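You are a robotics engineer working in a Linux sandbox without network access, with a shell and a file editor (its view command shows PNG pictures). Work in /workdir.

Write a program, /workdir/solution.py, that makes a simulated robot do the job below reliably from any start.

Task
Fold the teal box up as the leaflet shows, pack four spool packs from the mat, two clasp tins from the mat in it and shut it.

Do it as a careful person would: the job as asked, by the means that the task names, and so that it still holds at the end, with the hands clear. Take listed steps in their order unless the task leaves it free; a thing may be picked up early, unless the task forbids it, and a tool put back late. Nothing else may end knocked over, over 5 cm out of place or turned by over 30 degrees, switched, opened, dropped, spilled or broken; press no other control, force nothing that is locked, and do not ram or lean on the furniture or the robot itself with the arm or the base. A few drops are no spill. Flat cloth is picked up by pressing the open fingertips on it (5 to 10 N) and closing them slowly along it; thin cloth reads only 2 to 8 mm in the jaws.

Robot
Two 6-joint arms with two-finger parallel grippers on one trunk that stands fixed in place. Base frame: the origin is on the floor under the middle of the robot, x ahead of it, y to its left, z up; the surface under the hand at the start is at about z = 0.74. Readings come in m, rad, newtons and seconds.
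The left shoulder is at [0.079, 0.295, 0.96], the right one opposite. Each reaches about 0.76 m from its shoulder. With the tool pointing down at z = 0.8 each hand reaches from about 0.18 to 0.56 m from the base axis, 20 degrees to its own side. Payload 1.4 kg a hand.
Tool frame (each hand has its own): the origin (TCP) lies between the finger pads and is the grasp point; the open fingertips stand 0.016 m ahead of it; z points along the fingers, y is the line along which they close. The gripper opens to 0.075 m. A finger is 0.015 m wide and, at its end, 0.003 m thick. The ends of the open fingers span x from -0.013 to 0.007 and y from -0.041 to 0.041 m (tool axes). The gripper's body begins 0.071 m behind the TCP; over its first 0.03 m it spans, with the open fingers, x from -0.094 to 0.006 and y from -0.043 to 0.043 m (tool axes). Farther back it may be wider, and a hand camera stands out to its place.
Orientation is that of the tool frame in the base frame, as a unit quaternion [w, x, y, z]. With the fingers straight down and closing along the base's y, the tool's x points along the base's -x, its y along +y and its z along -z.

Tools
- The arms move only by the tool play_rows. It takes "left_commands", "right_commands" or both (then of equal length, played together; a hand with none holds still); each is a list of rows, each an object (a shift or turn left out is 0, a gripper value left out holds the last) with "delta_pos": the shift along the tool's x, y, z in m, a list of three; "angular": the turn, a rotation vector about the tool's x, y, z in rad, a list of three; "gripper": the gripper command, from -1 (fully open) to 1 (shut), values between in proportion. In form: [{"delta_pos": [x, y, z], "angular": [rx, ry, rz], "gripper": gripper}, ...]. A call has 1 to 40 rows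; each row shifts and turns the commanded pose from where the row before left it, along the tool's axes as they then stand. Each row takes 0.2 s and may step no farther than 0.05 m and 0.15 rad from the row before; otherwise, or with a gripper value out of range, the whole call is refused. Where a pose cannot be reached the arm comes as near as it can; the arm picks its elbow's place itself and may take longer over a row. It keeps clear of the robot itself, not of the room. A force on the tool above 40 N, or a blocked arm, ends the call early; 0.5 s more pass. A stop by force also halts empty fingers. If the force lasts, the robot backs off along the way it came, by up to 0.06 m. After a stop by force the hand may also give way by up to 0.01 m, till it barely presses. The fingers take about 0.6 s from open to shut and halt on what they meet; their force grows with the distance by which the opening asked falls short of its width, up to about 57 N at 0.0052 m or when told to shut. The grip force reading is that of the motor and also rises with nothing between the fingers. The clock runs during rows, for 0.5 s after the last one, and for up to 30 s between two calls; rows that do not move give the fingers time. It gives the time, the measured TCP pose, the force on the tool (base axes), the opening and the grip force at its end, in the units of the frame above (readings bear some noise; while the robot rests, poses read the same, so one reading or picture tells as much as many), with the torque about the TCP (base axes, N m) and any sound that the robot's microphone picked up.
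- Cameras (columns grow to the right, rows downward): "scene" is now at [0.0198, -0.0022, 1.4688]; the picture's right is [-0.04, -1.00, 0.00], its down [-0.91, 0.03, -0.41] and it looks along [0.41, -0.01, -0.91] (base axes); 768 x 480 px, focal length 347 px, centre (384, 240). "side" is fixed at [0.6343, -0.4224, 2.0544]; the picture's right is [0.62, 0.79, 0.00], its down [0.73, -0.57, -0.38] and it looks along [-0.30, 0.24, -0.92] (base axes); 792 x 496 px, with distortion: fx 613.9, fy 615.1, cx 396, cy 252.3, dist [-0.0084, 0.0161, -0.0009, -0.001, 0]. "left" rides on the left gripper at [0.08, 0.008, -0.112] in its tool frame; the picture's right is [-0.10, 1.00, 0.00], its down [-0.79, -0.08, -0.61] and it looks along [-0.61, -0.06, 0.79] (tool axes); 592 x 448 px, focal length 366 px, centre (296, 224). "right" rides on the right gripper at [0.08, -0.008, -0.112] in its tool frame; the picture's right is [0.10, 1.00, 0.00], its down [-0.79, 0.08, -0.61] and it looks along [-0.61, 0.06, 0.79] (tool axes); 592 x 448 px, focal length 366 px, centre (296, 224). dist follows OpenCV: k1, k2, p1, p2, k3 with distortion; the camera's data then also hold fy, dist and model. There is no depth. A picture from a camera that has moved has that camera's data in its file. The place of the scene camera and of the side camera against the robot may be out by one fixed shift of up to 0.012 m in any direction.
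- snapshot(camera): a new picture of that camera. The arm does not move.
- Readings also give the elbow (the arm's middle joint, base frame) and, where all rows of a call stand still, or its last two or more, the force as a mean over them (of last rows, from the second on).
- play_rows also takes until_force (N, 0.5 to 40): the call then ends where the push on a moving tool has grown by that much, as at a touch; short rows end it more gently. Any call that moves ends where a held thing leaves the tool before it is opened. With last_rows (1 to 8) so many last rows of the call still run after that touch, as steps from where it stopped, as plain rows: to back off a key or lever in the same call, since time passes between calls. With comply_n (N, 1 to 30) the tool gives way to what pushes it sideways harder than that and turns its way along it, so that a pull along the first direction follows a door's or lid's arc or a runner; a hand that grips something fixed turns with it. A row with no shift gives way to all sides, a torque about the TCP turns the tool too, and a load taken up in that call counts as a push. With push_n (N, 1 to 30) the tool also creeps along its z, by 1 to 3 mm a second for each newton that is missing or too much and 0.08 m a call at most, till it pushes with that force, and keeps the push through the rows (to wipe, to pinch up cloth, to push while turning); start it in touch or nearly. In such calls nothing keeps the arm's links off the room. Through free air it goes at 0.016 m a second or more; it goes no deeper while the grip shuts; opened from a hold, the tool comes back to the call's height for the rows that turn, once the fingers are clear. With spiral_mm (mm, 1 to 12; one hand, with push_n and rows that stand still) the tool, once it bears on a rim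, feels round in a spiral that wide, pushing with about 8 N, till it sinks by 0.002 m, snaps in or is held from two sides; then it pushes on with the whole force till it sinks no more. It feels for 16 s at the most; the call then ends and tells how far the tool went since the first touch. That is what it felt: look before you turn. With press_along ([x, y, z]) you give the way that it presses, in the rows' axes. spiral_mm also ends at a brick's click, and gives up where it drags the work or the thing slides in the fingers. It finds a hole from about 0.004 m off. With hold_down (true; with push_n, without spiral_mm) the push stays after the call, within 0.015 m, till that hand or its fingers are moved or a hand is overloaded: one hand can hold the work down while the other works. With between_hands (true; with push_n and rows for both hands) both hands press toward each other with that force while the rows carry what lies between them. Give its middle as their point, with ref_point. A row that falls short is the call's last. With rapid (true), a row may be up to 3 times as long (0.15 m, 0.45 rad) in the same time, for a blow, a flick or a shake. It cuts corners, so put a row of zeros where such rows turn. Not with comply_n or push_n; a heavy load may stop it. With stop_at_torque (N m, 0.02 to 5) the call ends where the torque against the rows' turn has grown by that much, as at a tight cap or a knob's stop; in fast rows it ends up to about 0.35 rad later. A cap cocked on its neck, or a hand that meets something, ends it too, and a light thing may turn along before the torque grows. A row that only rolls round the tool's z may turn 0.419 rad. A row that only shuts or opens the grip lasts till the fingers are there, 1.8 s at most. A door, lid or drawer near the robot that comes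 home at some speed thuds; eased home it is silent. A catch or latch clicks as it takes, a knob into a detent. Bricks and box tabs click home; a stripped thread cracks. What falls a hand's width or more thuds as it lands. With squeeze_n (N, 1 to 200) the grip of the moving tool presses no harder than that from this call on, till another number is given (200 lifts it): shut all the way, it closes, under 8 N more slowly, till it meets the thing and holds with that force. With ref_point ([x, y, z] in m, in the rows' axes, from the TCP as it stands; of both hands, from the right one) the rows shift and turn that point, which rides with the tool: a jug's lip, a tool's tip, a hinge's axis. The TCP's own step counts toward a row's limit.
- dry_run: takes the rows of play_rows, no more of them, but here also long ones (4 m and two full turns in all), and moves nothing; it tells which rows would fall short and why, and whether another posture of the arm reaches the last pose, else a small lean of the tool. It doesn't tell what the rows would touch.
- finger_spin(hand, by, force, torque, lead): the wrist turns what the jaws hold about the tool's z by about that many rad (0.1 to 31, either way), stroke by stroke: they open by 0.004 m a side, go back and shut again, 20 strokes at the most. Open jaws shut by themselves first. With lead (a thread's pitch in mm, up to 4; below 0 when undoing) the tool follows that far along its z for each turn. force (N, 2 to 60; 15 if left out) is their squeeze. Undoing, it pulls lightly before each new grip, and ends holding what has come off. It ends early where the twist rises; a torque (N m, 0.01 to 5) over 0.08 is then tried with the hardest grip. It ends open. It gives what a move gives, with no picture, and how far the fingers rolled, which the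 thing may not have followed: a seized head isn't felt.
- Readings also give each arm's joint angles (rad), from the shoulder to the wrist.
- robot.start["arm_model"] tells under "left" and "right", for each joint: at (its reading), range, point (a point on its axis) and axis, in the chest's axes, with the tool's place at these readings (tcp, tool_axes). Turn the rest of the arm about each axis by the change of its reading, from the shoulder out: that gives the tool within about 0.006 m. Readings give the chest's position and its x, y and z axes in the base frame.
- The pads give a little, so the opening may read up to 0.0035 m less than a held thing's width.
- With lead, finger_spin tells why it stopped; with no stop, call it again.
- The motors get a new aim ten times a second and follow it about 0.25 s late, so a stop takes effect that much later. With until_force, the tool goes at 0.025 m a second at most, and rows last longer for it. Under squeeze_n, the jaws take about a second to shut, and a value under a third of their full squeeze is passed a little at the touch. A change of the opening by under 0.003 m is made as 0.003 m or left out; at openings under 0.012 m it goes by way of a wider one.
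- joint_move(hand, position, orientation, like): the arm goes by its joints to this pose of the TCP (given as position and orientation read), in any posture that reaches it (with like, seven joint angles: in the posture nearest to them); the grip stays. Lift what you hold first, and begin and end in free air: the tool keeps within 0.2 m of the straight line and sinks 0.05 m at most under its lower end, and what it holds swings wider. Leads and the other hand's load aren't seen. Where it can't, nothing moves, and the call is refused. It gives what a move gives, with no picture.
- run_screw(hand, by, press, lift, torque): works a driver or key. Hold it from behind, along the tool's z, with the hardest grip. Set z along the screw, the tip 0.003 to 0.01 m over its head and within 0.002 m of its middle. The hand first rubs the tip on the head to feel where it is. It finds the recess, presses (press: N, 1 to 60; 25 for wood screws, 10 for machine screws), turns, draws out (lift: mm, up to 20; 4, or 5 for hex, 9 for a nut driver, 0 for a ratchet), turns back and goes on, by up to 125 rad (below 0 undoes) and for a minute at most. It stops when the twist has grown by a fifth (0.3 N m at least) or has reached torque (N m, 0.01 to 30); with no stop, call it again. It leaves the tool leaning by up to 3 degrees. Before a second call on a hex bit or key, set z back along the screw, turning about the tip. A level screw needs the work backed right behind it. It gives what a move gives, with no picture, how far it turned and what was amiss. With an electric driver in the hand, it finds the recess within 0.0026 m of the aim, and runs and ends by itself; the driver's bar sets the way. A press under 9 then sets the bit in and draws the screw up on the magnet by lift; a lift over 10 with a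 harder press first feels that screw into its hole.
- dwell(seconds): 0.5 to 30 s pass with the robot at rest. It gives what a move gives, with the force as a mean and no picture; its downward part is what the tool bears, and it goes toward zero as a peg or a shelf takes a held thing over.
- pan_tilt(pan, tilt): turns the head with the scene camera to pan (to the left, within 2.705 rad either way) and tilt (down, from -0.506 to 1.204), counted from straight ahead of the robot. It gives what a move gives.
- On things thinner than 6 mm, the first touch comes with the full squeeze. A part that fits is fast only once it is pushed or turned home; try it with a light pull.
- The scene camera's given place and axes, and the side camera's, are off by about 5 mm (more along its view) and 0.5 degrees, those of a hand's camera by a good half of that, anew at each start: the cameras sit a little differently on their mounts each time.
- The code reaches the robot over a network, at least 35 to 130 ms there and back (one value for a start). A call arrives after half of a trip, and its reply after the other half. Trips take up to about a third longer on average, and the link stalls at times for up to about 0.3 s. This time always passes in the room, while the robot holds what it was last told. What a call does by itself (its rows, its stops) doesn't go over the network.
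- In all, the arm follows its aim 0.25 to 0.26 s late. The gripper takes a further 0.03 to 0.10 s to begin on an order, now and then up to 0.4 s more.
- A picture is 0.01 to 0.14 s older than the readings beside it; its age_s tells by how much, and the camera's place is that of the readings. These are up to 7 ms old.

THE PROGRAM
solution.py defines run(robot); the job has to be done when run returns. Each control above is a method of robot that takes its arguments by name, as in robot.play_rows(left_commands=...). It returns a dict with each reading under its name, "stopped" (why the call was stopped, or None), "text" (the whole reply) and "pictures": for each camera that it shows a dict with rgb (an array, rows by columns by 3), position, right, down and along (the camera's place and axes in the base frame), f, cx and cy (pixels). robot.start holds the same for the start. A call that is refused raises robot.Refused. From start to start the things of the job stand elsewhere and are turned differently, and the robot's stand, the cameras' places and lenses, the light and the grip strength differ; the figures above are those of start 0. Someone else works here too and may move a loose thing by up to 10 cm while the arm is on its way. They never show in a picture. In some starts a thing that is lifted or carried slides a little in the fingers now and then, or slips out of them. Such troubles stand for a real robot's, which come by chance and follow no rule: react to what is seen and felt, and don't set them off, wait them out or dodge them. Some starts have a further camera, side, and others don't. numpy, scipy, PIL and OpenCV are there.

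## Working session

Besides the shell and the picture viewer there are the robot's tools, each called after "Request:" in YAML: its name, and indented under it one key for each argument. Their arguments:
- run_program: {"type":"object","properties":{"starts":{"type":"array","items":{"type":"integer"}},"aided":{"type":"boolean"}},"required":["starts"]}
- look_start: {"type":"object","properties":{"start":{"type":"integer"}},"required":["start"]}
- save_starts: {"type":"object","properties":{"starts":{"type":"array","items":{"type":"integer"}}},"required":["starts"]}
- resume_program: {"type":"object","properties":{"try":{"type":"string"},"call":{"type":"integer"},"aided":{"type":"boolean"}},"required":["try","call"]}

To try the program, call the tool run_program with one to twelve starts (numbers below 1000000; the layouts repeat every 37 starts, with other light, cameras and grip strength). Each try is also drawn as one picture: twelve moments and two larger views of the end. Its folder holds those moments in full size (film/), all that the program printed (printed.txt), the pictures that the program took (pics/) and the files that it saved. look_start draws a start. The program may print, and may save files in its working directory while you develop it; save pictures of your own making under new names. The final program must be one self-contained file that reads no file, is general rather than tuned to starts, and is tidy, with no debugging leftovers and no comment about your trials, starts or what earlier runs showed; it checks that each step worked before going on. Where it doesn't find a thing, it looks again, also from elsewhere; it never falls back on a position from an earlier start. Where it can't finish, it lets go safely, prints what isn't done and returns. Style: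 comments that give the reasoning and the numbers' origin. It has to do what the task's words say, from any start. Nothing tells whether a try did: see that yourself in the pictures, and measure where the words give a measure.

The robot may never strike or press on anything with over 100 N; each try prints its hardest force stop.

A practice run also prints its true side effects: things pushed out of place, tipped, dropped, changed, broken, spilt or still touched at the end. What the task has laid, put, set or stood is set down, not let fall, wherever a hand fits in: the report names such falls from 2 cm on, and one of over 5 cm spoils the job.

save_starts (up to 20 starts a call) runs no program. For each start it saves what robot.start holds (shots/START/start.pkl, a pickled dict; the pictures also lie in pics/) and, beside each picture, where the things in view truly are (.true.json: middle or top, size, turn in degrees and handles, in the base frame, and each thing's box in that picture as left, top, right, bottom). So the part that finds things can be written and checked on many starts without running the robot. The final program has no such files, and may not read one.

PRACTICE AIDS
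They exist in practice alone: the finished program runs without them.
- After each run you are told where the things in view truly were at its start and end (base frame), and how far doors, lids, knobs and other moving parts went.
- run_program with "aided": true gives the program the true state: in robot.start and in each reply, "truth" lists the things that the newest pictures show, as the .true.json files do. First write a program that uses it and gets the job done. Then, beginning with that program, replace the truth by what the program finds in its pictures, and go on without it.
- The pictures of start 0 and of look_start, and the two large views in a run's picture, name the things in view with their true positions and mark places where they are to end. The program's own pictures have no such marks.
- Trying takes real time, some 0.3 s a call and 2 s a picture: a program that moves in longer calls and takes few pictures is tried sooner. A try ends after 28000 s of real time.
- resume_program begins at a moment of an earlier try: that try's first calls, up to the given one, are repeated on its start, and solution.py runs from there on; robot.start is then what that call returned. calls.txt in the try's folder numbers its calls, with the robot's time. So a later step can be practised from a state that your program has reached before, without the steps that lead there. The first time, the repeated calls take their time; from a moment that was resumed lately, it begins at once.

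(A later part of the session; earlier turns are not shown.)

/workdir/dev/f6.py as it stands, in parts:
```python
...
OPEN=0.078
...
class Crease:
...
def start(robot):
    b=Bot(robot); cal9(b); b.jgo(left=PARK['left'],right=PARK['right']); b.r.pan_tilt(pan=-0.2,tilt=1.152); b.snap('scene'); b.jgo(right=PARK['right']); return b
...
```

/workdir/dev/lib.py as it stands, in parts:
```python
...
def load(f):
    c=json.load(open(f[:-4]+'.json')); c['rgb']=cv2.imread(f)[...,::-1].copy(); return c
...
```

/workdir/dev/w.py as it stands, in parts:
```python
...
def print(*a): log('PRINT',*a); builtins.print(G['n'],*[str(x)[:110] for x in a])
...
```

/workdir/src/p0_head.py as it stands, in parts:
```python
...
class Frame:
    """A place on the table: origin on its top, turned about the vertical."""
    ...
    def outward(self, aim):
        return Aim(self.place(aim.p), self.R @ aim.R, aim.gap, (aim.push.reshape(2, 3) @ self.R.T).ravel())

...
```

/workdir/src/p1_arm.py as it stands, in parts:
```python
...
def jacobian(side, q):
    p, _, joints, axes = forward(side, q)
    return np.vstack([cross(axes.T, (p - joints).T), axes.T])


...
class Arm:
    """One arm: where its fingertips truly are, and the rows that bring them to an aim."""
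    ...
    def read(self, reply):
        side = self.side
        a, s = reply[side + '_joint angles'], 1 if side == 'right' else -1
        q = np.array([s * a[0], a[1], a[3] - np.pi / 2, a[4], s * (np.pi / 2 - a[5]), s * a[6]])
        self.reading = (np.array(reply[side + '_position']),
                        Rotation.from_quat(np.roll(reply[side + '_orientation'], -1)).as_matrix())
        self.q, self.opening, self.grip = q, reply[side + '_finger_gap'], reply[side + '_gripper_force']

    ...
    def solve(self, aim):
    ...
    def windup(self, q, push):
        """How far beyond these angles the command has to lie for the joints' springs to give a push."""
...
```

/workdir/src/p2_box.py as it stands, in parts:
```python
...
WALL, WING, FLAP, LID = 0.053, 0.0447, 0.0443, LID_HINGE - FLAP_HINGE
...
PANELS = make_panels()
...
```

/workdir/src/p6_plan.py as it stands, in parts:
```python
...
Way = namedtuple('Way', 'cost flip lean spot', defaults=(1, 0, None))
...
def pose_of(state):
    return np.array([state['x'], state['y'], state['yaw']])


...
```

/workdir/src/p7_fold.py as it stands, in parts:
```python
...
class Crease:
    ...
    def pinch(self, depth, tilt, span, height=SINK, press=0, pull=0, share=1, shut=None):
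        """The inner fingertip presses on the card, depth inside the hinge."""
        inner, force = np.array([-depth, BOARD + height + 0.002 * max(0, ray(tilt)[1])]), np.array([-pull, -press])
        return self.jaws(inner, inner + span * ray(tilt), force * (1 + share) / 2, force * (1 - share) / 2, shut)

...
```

```bash
cd /workdir; cat > dev/c11.py <<'E'
exec(open('/workdir/dev/lib.py').read())
class Fake:
    def __init__(s,n): s.start=pickle.load(open(f'/workdir/shots/{n}/start.pkl','rb'))
def ratio(arm,aim):
    q=arm.solve(aim); w=arm.windup(q,aim.push); w1=arm.windup(q,aim.push*0.01)*100; lag=np.linalg.norm((jacobian(arm.side,q)@w1).reshape(2,3),axis=1)
    return '%.2f (%.3f %.2f)'%(np.linalg.norm(w)/np.linalg.norm(w1),*lag)
for n,call,name,pose,ways in((9,74,'far wall',None,[(-1,0),(1,30),(1,0)]),(9,74,'far wall',(0.34,-0.15,7),[(-1,0),(1,0)]),(9,74,'far wall',(0.3,-0.25,7),[(-1,0),(1,0)]),(9,74,'far wall',(0.37,-0.25,45),[(-1,0),(-1,20)]),(0,73,'far wall',None,[(1,0)]),(13,75,'near wall',None,[(-1,0),(-1,30)]),(9,74,'far wing',None,[(-1,0)]),(9,74,'flap',None,[(1,0),(1,20)])):
    d,arms,*_=pickle.load(open(f'/workdir/runs/098_start{n}/state{call}.pkl','rb')); a=Arm('right',Fake(n).start); a.errors=arms['right']['errors']; F=Frame(*(pose or pose_of(d['box']))); P=PANELS[name]
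    for flip,lean in ways:
        c=Crease(P.hinge[:2],P.outward[:2],WALL if 'wall' in name else WING,Way(0,flip,lean))
        print(n,name,pose,flip,lean,'land',ratio(a,F.outward(c.pinch(0.0185,-2,OPEN,press=19,share=0.3))),'crack',*[ratio(a,F.outward(c.pinch(0.0185,t,0.07,press=19,pull=4))) for t in(0,12)],'lift',ratio(a,F.outward(c.pinch(0,12,0.05,press=14,pull=3))))
E
python3 dev/c11.py; grep -n "def crack" -A9 dev/f6.py | cut -c1-250;  grep -n "def land" -A6 dev/f6.py | cut -c1-250; tail -1 /tmp/w/simall.txt
```

```text
9 far wall None -1 0 land 1.00 (0.076 0.16) crack 0.92 (0.092 0.25) 0.69 (0.123 0.37) lift 0.88 (0.097 0.29)
9 far wall None 1 30 land 1.00 (0.078 0.18) crack 0.90 (0.094 0.26) 0.69 (0.124 0.38) lift 0.87 (0.098 0.30)
9 far wall None 1 0 land 1.00 (0.022 0.08) crack 1.00 (0.083 0.21) 0.78 (0.109 0.32) lift 0.99 (0.086 0.26)
9 far wall (0.34, -0.15, 7) -1 0 land 1.00 (0.064 0.15) crack 1.00 (0.083 0.24) 0.75 (0.113 0.35) lift 0.95 (0.089 0.28)
9 far wall (0.34, -0.15, 7) 1 0 land 1.00 (0.058 0.10) crack 1.00 (0.072 0.19) 0.89 (0.096 0.29) lift 1.00 (0.077 0.24)
9 far wall (0.3, -0.25, 7) -1 0 land 1.00 (0.047 0.11) crack 1.00 (0.066 0.20) 0.88 (0.096 0.31) lift 1.00 (0.077 0.25)
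9 far wall (0.3, -0.25, 7) 1 0 land 1.00 (0.045 0.10) crack 1.00 (0.063 0.19) 0.93 (0.092 0.30) lift 1.00 (0.074 0.24)
9 far wall (0.37, -0.25, 45) -1 0 land 1.00 (0.053 0.08) crack 1.00 (0.066 0.16) 0.98 (0.087 0.26) lift 1.00 (0.070 0.21)
9 far wall (0.37, -0.25, 45) -1 20 land 1.00 (0.061 0.15) crack 1.00 (0.082 0.24) 0.75 (0.113 0.35) lift 0.95 (0.089 0.28)
0 far wall None 1 0 land 1.00 (0.047 0.06) crack 1.00 (0.059 0.13) 1.00 (0.076 0.22) lift 1.00 (0.061 0.18)
13 near wall None -1 0 land 1.00 (0.044 0.12) crack 1.00 (0.034 0.06) 1.00 (0.044 0.09) lift 1.00 (0.034 0.08)
13 near wall None -1 30 land 1.00 (0.083 0.28) crack 1.00 (0.060 0.21) 1.00 (0.046 0.15) lift 1.00 (0.032 0.11)
9 far wing None -1 0 land 1.00 (0.072 0.13) crack 1.00 (0.083 0.20) 0.79 (0.108 0.31) lift 0.99 (0.086 0.25)
9 flap None 1 0 land 1.00 (0.051 0.04) crack 1.00 (0.057 0.10) 1.00 (0.067 0.17) lift 1.00 (0.053 0.14)
9 flap None 1 20 land 1.00 (0.074 0.21) crack 0.97 (0.088 0.26) 0.82 (0.104 0.32) lift 1.00 (0.080 0.25)
28:def crack(b,h,C,first=True,N=19,S=14,H=4,top=15):
29-    go=lambda x,**kw: b.go(**{h:x},**kw); z=-0.004; g0=min(OPEN,C.L+0.030)
30-    d,t0=land(b,h,C,g0-C.L-0.006,g0,N,first); cmd=d+C.L-0.012
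31-    go([C.at(d,t0,g0,N,z,k=0.3,cmd=cmd,H=H)]*3,gv=0.005,squeeze_n=S); tell(b,C,'shut',h)
32-    d,_,_,g=C.inner(b.arm[h]); go([C.at(d,t,g,N,z,cmd=cmd,H=H) for t in np.arange(t0+1,top,1.2)],gv=1,squeeze_n=S); tell(b,C,' crack',h); letgo(b,h,C,N)
33-def valley(b,h,C,th0,top,first=False,N=14,S=12,H=3):
34-    go=lambda x,**kw: b.go(**{h:x},**kw); z=-0.004; out=C.L*np.cos(D(th0)); g0=C.L+0.016
35-    d,t0=land(b,h,C,0.008,g0,6,first,C.L*np.sin(D(th0))); g=out-0.002; cmd=g-0.002
36-    go([C.at(0,t0,g+0.003,6,z,k=0.6,H=1),C.at(-0.002,t0,g,N,z,cmd=cmd,H=H)]+[C.at(-0.002,t0,g,N,z,cmd=cmd,H=H)]*2,gv=0.0045,squeeze_n=S); tell(b,C,'shut',h)
37-    d,_,_,g=C.inner(b.arm[h]); W=[C.at(d,t,g,N,z,cmd=cmd,H=H) for t in np.linspace(t0,top,int(top/3)+2)[1:]]
20:def land(b,h,C,d,g,N,first,up=0,k=0.3):
21-    A=b.arm[h]; t=-np.degrees(0.003/g)
22-    if first: b.jgo(**{h:C.at(d,t,g,0,0.03+up)})
23-    b.go(**{h:C.at(d,t,g,0,0.008)},v=0.01,gv=0.012); e=C.inner(A)[0]-d
24-    b.go(**{h:[C.at(d-e,t,g,0,-0.004),C.at(d-e,t,g,N,-0.004,k=k)]},v=0.008); return C.inner(A)[0],t
25-def letgo(b,h,C,N):
26-    A=b.arm[h]; d,_,t,g=C.inner(A); A.gap=A.gap_now; d=max(d,0)
36 ok edge 0.199 steps,slides,relays [24, 5, 1] worst (0.68, 'back wall') bad 0 rows 4997 cpu 40
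```

```bash
cd /workdir; ls; wc -l src/*; cat mk.sh
```

```text
dev
mk.sh
pics
runs
shots
solution.py
src
start0
view
   104 src/p0_head.py
   293 src/p1_arm.py
    94 src/p2_box.py
   216 src/p3_view.py
    83 src/p4_items.py
   300 src/p5_bench.py
   224 src/p6_plan.py
   517 src/p7_fold.py
   167 src/p8_pack.py
   133 src/p9_main.py
  2131 total
#!/bin/bash
# mk.sh ["python line"]: development build; mk.sh final: the program itself
cd /workdir
if [ "$1" = final ]; then cat src/p[0-9]*.py > solution.py; else { cat src/p[0-9]*.py dev/w.py; echo "$1"; } > solution.py; fi
(cd /tmp && python3 -c "exec(compile(open('/workdir/solution.py').read(),'s','exec'))") && wc -l solution.py
```

```bash
cd /workdir; cat src/p0*.py src/p1*.py
```

```text
"""Fold the teal mailer box, pack it from the mat and shut it.

The arms are soft, their readings are some degrees off and the card springs
back, so the program works like this:

1. The flat blank, whose outline is known, serves as the target on which the
   head camera and both arms are calibrated.
2. Every fold is bent past its angle, by as much as the crease springs back.
3. After every stroke a hinged model of the box is fitted to a new picture; the
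   next stroke is chosen by what that shows.
4. Before each step the box is slid to where the arms can do it best.

Lengths are in m, forces in N, joint angles in rad, all other angles in degrees.
"""
from collections import Counter, namedtuple
from itertools import product

import cv2
import numpy as np
from scipy.optimize import least_squares
from scipy.spatial import cKDTree
from scipy.spatial.distance import cdist
from scipy.spatial.transform import Rotation

X, Y, UP = np.eye(3)
TABLE = 0.74  # height of the table top
SIDES = ('left', 'right')
NO_PUSH = np.zeros(6)


class Setback(Exception):
    """A stroke did not go as planned; look again and try anew."""


class GiveUp(Exception):
    """The job cannot be finished."""


# ------------------------------------------------------------------- geometry

def spin(vector):
    """Matrix of a rotation vector (rad)."""
    return cv2.Rodrigues(np.asarray(vector, float))[0]


def turn(axis, angle):
    """Matrix of a turn about a unit axis."""
    return spin(axis * np.radians(angle))


def rotvec(R):
    return Rotation.from_matrix(R).as_rotvec()


def cross(a, b):
    """Cross product of two plain vectors (much quicker than numpy's)."""
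    return np.array([a[1] * b[2] - a[2] * b[1], a[2] * b[0] - a[0] * b[2], a[0] * b[1] - a[1] * b[0]])


def ray(angle):
    """Unit vector in a plane."""
    return np.array([np.cos(np.radians(angle)), np.sin(np.radians(angle))])


def bearing(vector):
    return np.degrees(np.arctan2(vector[1], vector[0]))


def upright(x, lean=0):
    """Fingers down, the tool's x along the level vector x; lean tips the hand toward its camera."""
    return np.array([x, cross(-UP, x), -UP]).T @ turn(Y, -lean)


def wrench(force, torque=(0, 0, 0)):
    return np.r_[force, torque]


# Where the middle between the fingertips' ends is to be, how the tool stands, the
# opening asked for (None: as before) and the wrench that the tips are to give.
Aim = namedtuple('Aim', 'p R gap push', defaults=(None, NO_PUSH))


def raised(aim, height):
    return aim._replace(p=aim.p + UP * height)


class Frame:
    """A place on the table: origin on its top, turned about the vertical."""

    def __init__(self, x, y, yaw):
        self.origin, self.R = np.array([x, y, TABLE]), turn(UP, yaw)

    def place(self, points):
        return self.origin + np.asarray(points) @ self.R.T

    def local(self, points):
        return (points - self.origin) @ self.R

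    def outward(self, aim):
        return Aim(self.place(aim.p), self.R @ aim.R, aim.gap, (aim.push.reshape(2, 3) @ self.R.T).ravel())

    def inward(self, aim):
        return Aim(self.local(aim.p), self.R.T @ aim.R, aim.gap)


# ----------------------------------------------------------------------- arms

# Link lengths and ranges are those of robot.start["arm_model"]. Its third joint is
# locked; the other six are counted so that both arms have the same formulas.
SHOULDER = {'left': np.array([0.06, 0.3, 0.96]), 'right': np.array([0.06, -0.3, 0.96])}
UPPER_ARM, FOREARM, WRIST = 0.264, np.array([0.245, 0, 0.06]), 0.074
TCP_FROM_WRIST = np.array([0.044, 0, 0.1663])  # in tool axes
TOOL_AT_ZERO = np.array([[0, 0, 1.], [0, 1, 0], [-1, 0, 0]])
Q_LOW = np.array([-2.58, -1.535, -1.535, -1.535, -1.535, -2.059])
Q_HIGH = np.array([2.58, 2.059, 1.483, 1.535, 1.535, 2.059])
ELBOW_LIMIT = -0.92  # straighter than this, small offsets throw the hand about
TIP = 0.016  # the fingers' ends stand this far ahead of the TCP
WIDE = 0.075  # the jaws' full opening
# Out of the head camera's view of the table, high above everything on it.
PARKED = {'left': np.array([0.7, 0.1, 0, 1.4, 0, 0]), 'right': np.array([-0.9, 0.1, 0, 1.4, 0, 0])}

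# How the joints answer, identified from commanded against read angles and from hand
# pictures: each is a spring (N m/rad) that stops short by a friction band (rad), which
# grows with its load. Unseen by the motors, the links sag and flex (rad/N m) and have play.
STIFFNESS = np.array([80, 80, 80, 10, 10, 10.])
BAND, BAND_PER_LOAD, DROOP = np.array([0.007, 0.007, 0.006, 0.018, 0.0165, 0.014]), 0.0022, 0.0005
SAG = np.array([0, 0.0015, 0.0005, 0.009, 0.009, 0])
FLEX = np.array([0, 0, 0.001, 0.008, 0.010, 0.010])
PLAY = np.array([0.003, 0.0005, 0, 0.001, 0.001, 0])
LINK_WEIGHTS = np.array([1.2, 0.9, 0.45, 0.4, 0.7]) * 9.8

# The hand cameras' nominal mounts in the tool frame, as the task gives them.
LENS_AXES = {'left': spin([-0.4966, -0.5472, 1.6017]), 'right': spin([-0.5334, -0.4836, 1.4156])}
LENS_PLACE = {'left': np.array([0.08, 0.0078, -0.1115]), 'right': np.array([0.08, -0.0078, -0.1115])}


def forward(side, q):
    """TCP, tool axes, and each joint's place and axis."""
    R1 = spin(UP * q[0])
    R2, R3, R4 = (R1 @ spin(Y * a) for a in np.cumsum(q[1:4]))
    R5 = R4 @ spin(UP * q[4])
    R = R5 @ spin(X * q[5]) @ TOOL_AT_ZERO
    joints = np.cumsum([SHOULDER[side], R1[:, 0] * 0.02, R2[:, 2] * UPPER_ARM, R3 @ FOREARM,
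                        R4[:, 0] * WRIST, np.zeros(3)], axis=0)
    axes = np.array([UP, R1[:, 1], R1[:, 1], R1[:, 1], R4[:, 2], R5[:, 0]])
    return joints[5] + R @ TCP_FROM_WRIST, R, joints, axes


def jacobian(side, q):
    p, _, joints, axes = forward(side, q)
    return np.vstack([cross(axes.T, (p - joints).T), axes.T])


def inverse(side, p, R):
    """Joint angles (elbow up) for any array of TCP poses; NaN where out of reach."""
    w = p - R @ TCP_FROM_WRIST - SHOULDER[side]
    q1 = np.arctan2(w[..., 1], w[..., 0])
    c, s = np.cos(q1), np.sin(q1)
    (yx, yy, yz), (zx, zy, zz) = ((c * R[..., 0, k] + s * R[..., 1, k], c * R[..., 1, k] - s * R[..., 0, k],
                                   R[..., 2, k]) for k in (1, 2))
    q5 = np.arcsin(np.clip(zy, -1, 1))
    pitch = (np.arctan2(-zz, zx) + np.pi / 2) % (2 * np.pi) - np.pi / 2
    c, s = np.cos(pitch), np.sin(pitch)
    q6 = np.arctan2(s * yx + c * yz, np.cos(q5) * yy - np.sin(q5) * (c * yx - s * yz))
    out, up = np.hypot(w[..., 0], w[..., 1]) - 0.02 - WRIST * c, w[..., 2] + WRIST * s
    span = np.hypot(out, up)
    cosine = (UPPER_ARM ** 2 + span ** 2 - FOREARM @ FOREARM) / (2 * UPPER_ARM * span)
    q2 = np.arctan2(out, up) - np.arccos(np.where(abs(cosine) <= 1, cosine, np.nan))
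    fore = np.arctan2(UPPER_ARM * np.cos(q2) - up, out - UPPER_ARM * np.sin(q2)) + np.arctan2(FOREARM[2], FOREARM[0])
    return np.stack([q1, q2, fore - q2, pitch - fore, q5, q6], axis=-1)


def joint_slack(q):
    """How far the nearest joint is from its limit; -1 where out of reach."""
    slack = np.minimum(np.minimum(q - Q_LOW, Q_HIGH - q).min(axis=-1), q[..., 2] - ELBOW_LIMIT)
    return np.nan_to_num(slack, nan=-1)


def gravity(side, q):
    """Torque of the arm's own weight on each joint."""
    _, R, joints, axes = forward(side, q)
    middles = np.vstack([(joints[1:4] + joints[2:5]) / 2, joints[4], joints[4] + R[:, 2] * 0.07])
    torques = np.zeros(6)
    for j in range(1, 6):
        moment = LINK_WEIGHTS[j - 1:] @ (middles[j - 1:] - joints[j])
        torques[j] = axes[j, 1] * moment[0] - axes[j, 0] * moment[1]
    return torques


def hand_balls(gap):
    """Balls (x, y, z from the fingertips, radius) that fill the hand, by the task's measures."""
    balls = [(x, s * (gap / 2 + 0.002 + 0.01 * k), -0.004 - 0.083 * k, 0.004 + 0.008 * k)
             for s in (-1, 1) for k in np.linspace(0, 1, 5) for x in (0.003, -0.003 - 0.04 * k, -0.009 - 0.075 * k)]
    balls += [(x, y, z, 0.018) for x in (-0.078, -0.044, -0.01) for y in (-0.035, 0, 0.035) for z in (-0.104, -0.135)]
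    return np.array(balls + [(0.08, 0, -0.13, 0.024), (0.04, 0, -0.135, 0.014), (-0.044, 0, -0.18, 0.045)])


def arm_balls(side, q):
    """Balls (centres, radii) round hand and forearm, sized to where dry_run keeps the arms apart."""
    p, R, joints, axes = forward(side, q)
    rods = [(p + R @ a, p + R @ b, r) for a, b, r in (
        ((0, 0, 0), (-0.03, 0, -0.07), 0.008), ((-0.044, -0.04, -0.136), (-0.044, 0.04, -0.136), 0.015),
        ((-0.072, 0, -0.09), (-0.016, 0, -0.09), 0.018), ((-0.044, 0, -0.11), -TCP_FROM_WRIST, 0.025),
        ((0.08, 0, -0.115), (0, 0, -0.13), 0.012))]
    rods += [(joints[3], joints[4], 0.041), (joints[2], joints[3], 0.047), (joints[3], joints[3], 0.053),
             (joints[4] - axes[4] * 0.009, joints[4] + axes[4] * 0.065, 0.034)]
    return np.vstack([np.linspace(a, b, 7) for a, b, _ in rods]), np.repeat([r for *_, r in rods], 7)


def apart(one, other):
    """Room between two sets of balls."""
    return (cdist(one[0], other[0]) - one[1][:, None] - other[1]).min()


class Arm:
    """One arm: where its fingertips truly are, and the rows that bring them to an aim."""

    def __init__(self, side, reply):
        self.side = side
        # Found by calibration: joint offsets, a shift of the hand, turn and shift of its camera.
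        self.errors = np.zeros(15)
        self.read(reply)
        self.gap = self.opening
        self.settle()

    def read(self, reply):
        side = self.side
        a, s = reply[side + '_joint angles'], 1 if side == 'right' else -1
        q = np.array([s * a[0], a[1], a[3] - np.pi / 2, a[4], s * (np.pi / 2 - a[5]), s * a[6]])
        self.reading = (np.array(reply[side + '_position']),
                        Rotation.from_quat(np.roll(reply[side + '_orientation'], -1)).as_matrix())
        self.q, self.opening, self.grip = q, reply[side + '_finger_gap'], reply[side + '_gripper_force']

    def settle(self):
        """At the start and after a stop, the commanded pose is the measured one."""
        self.commanded = self.reading
        self.q_wanted, self.q_sent = self.q.copy(), self.q.copy()
        self.heading, self.push = np.zeros(6), NO_PUSH
        self.goal = self.pose()

    def true_angles(self, q, errors=None):
        errors = self.errors if errors is None else errors
        q = q + errors[:6] + SAG * gravity(self.side, q)
        J = jacobian(self.side, q)
        return q + J.T @ np.linalg.solve(J @ J.T + np.eye(6) * 1e-4, wrench(errors[6:9]))

    def tips_at(self, q, errors=None):
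        p, R = forward(self.side, self.true_angles(q, errors))[:2]
        return Aim(p + R[:, 2] * TIP, R)

    def links(self):
        """The read angles less what play and flex take: the links trail the motors."""
        lag = self.q_sent - self.q
        return self.q - PLAY * np.tanh(lag / 0.005) - FLEX * STIFFNESS * lag

    def pose(self):
        return self.tips_at(self.links())._replace(gap=self.opening)

    def lens_at(self, q, errors=None):
        """Place and axes of the hand camera."""
        errors = self.errors if errors is None else errors
        p, R = self.tips_at(q, errors)[:2]
        return (p + R @ (LENS_PLACE[self.side] + errors[12:] - UP * TIP),
                R @ LENS_AXES[self.side] @ spin(errors[9:12]))

    def rough(self, p, R):
        """Joint angles for arrays of fingertip poses, good enough for planning."""
        return inverse(self.side, p - self.errors[6:9] - R[..., 2] * TIP, R) - self.errors[:6] - SAG * 0.5

    def solve(self, aim):
        q = self.rough(aim.p, aim.R)
        if joint_slack(q) < -0.1:
            raise Setback(f'the {self.side} hand cannot reach {aim.p.round(3)}')
        for _ in range(2):
            p, R = self.tips_at(q)[:2]
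            twist = rotvec(aim.R @ R.T)
            miss = wrench(aim.p - p - cross(twist, aim.R[:, 2] * TIP), twist)
            q = q + np.linalg.solve(jacobian(self.side, q + self.errors[:6]), miss)
        return np.clip(q, Q_LOW, Q_HIGH)

    def windup(self, q, push):
        """How far beyond these angles the command has to lie for the joints' springs to give a push."""
        if not push.any():
            return np.zeros(6)
        actual = self.true_angles(q)
        lever = forward(self.side, actual)[1][:, 2] * TIP
        torques = jacobian(self.side, actual).T @ wrench(push[:3], push[3:] + cross(lever, push[:3]))
        windup = torques * (1 / STIFFNESS + FLEX)
        # The robot counts an arm as blocked when it is 0.11 m or 0.35 rad behind its command.
        lag = np.linalg.norm((jacobian(self.side, q) @ windup).reshape(2, 3), axis=1)
        return windup / max(1, lag[0] / 0.085, lag[1] / 0.28)

    def row(self, q, gap, push):
        """The next row: the wanted angles, plus the friction band, plus the springs' wind-up."""
        side, windup = self.side, self.windup(q, push)
        self.heading = np.clip(self.heading + (q - self.q_wanted) / 0.003, -1, 1)
        self.q_wanted, self.gap, self.push = q, gap, push
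        weight = gravity(side, q)
        band = (BAND + BAND_PER_LOAD * abs(weight + windup * STIFFNESS)) * (1 + FLEX * STIFFNESS) + PLAY
        self.q_sent = np.clip(q + band * self.heading - DROOP * weight + windup, Q_LOW, Q_HIGH)
        (p0, R0), (p, R) = self.commanded, forward(side, self.q_sent)[:2]
        shift, twist = R0.T @ (p - p0), rotvec(R0.T @ R)
        excess = max(1, np.linalg.norm(shift) / 0.0495, np.linalg.norm(twist) / 0.148)  # a row's limits
        shift, twist = (shift / excess).round(4), (twist / excess).round(4)
        self.commanded = (p0 + R0 @ shift, R0 @ spin(twist))
        return {'delta_pos': shift.tolist(), 'angular': twist.tolist(),
                'gripper': float(np.clip(1 - 2 * gap / WIDE, -1, 1))}

    def steps(self, aims, speed, turning, closing):
        """Straight lines through the aims, as one (angles, opening, push) a row."""
        last, steps = self.goal._replace(gap=self.gap, push=self.push), []
        for aim in aims:
            aim = aim._replace(gap=last.gap if aim.gap is None else aim.gap)
            twist = rotvec(last.R.T @ aim.R)
            rows = max(np.linalg.norm(aim.p - last.p) / speed, np.linalg.norm(twist) / turning,
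                       abs(aim.gap - last.gap) / closing, np.linalg.norm((aim.push - last.push)[:3]) / 3, 1)
            for k in np.linspace(0, 1, int(np.ceil(rows - 1e-6)) + 1)[1:]:
                q = self.solve(Aim(last.p + (aim.p - last.p) * k, last.R @ spin(twist * k)))
                steps.append((q, last.gap + (aim.gap - last.gap) * k, last.push + (aim.push - last.push) * k))
            last = aim
        return steps + steps[-1:], last


class Rig:
    """Both arms and the calls that move them."""

    def __init__(self, robot):
        self.robot, self.heard = robot, ''
        self.arms = {side: Arm(side, robot.start) for side in SIDES}

    def take(self, reply):
        for arm in self.arms.values():
            arm.read(reply)
        self.heard += str(reply.get('heard') or '')

    def play(self, steps, carrying=False, **options):
        """Play each arm's steps together; the shorter list holds its last one."""
        done, count, lost = 0, max(map(len, steps.values())), 0
        while done < count:
            rows = {side + '_commands': [self.arms[side].row(*own[min(k, len(own) - 1)])
                                         for k in range(done, min(count, done + 40))] for side, own in steps.items()}
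            reply = self.robot.play_rows(**rows, **options)
            self.take(reply)
            stopped = str(reply['stopped'] or '')
            if 'held thing' in stopped and lost < 3 and not carrying:
                # Card that gives way in the jaws is reported like a lost thing, and the stop
                # takes the push off both hands: wind them up again and go on from that row.
                for side, arm in self.arms.items():
                    arm.commanded = arm.reading
                    steps.setdefault(side, [(arm.q_wanted, arm.gap, arm.push)])
                done = min(count - 1, done + next((int(w) for w in stopped.split() if w.isdigit()), 1))
                count, lost = max(count, done + 3), lost + 1
                continue
            if stopped:
                for arm in self.arms.values():
                    arm.settle()
                raise Setback(stopped)
            short = [key for key in reply if 'out of reach' in key]
            if short:
                for side, arm in self.arms.items():
                    arm.settle()
                    self.sync(side)
                raise Setback(f'{short[0]}: {reply[short[0]]}')
            done += 40

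    def go(self, aims, speed=0.015, turning=0.09, closing=0.006, **options):
        """Take each named hand straight through its aims; the rates are per row (0.2 s)."""
        plans = {side: self.arms[side].steps(own, speed, turning, closing) for side, own in aims.items()}
        for side, (_, last) in plans.items():
            self.arms[side].goal = last
        self.play({side: steps for side, (steps, _) in plans.items()}, **options)

    def swing(self, routes, gap=None):
        """Take each named arm by its joints through a list of postures."""
        steps = {}
        for side, route in routes.items():
            arm = self.arms[side]
            last, steps[side] = arm.q_wanted, []
            for q in route:
                move = np.linalg.norm((jacobian(side, (q + last) / 2) @ (q - last)).reshape(2, 3), axis=1)
                count = int(max(move[0] / 0.025, move[1] / 0.09, abs(q - last).max() / 0.12)) + 2
                steps[side] += [(between, arm.gap if gap is None else gap, NO_PUSH)
                                for between in np.linspace(last, q, count + 1)[1:]]
                last = q
            steps[side].append(steps[side][-1])
            arm.goal = arm.tips_at(last)
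        self.play(steps)

    def sync(self, side):
        """Rows are relative, so small errors add up; a joint move sets the command outright."""
        p, R = self.arms[side].commanded
        quaternion = np.roll(Rotation.from_matrix(R).as_quat(), 1)
        try:
            self.take(self.robot.joint_move(hand=side, position=p.tolist(), orientation=quaternion.tolist()))
        except self.robot.Refused:
            pass  # the command stays as the rows left it
```

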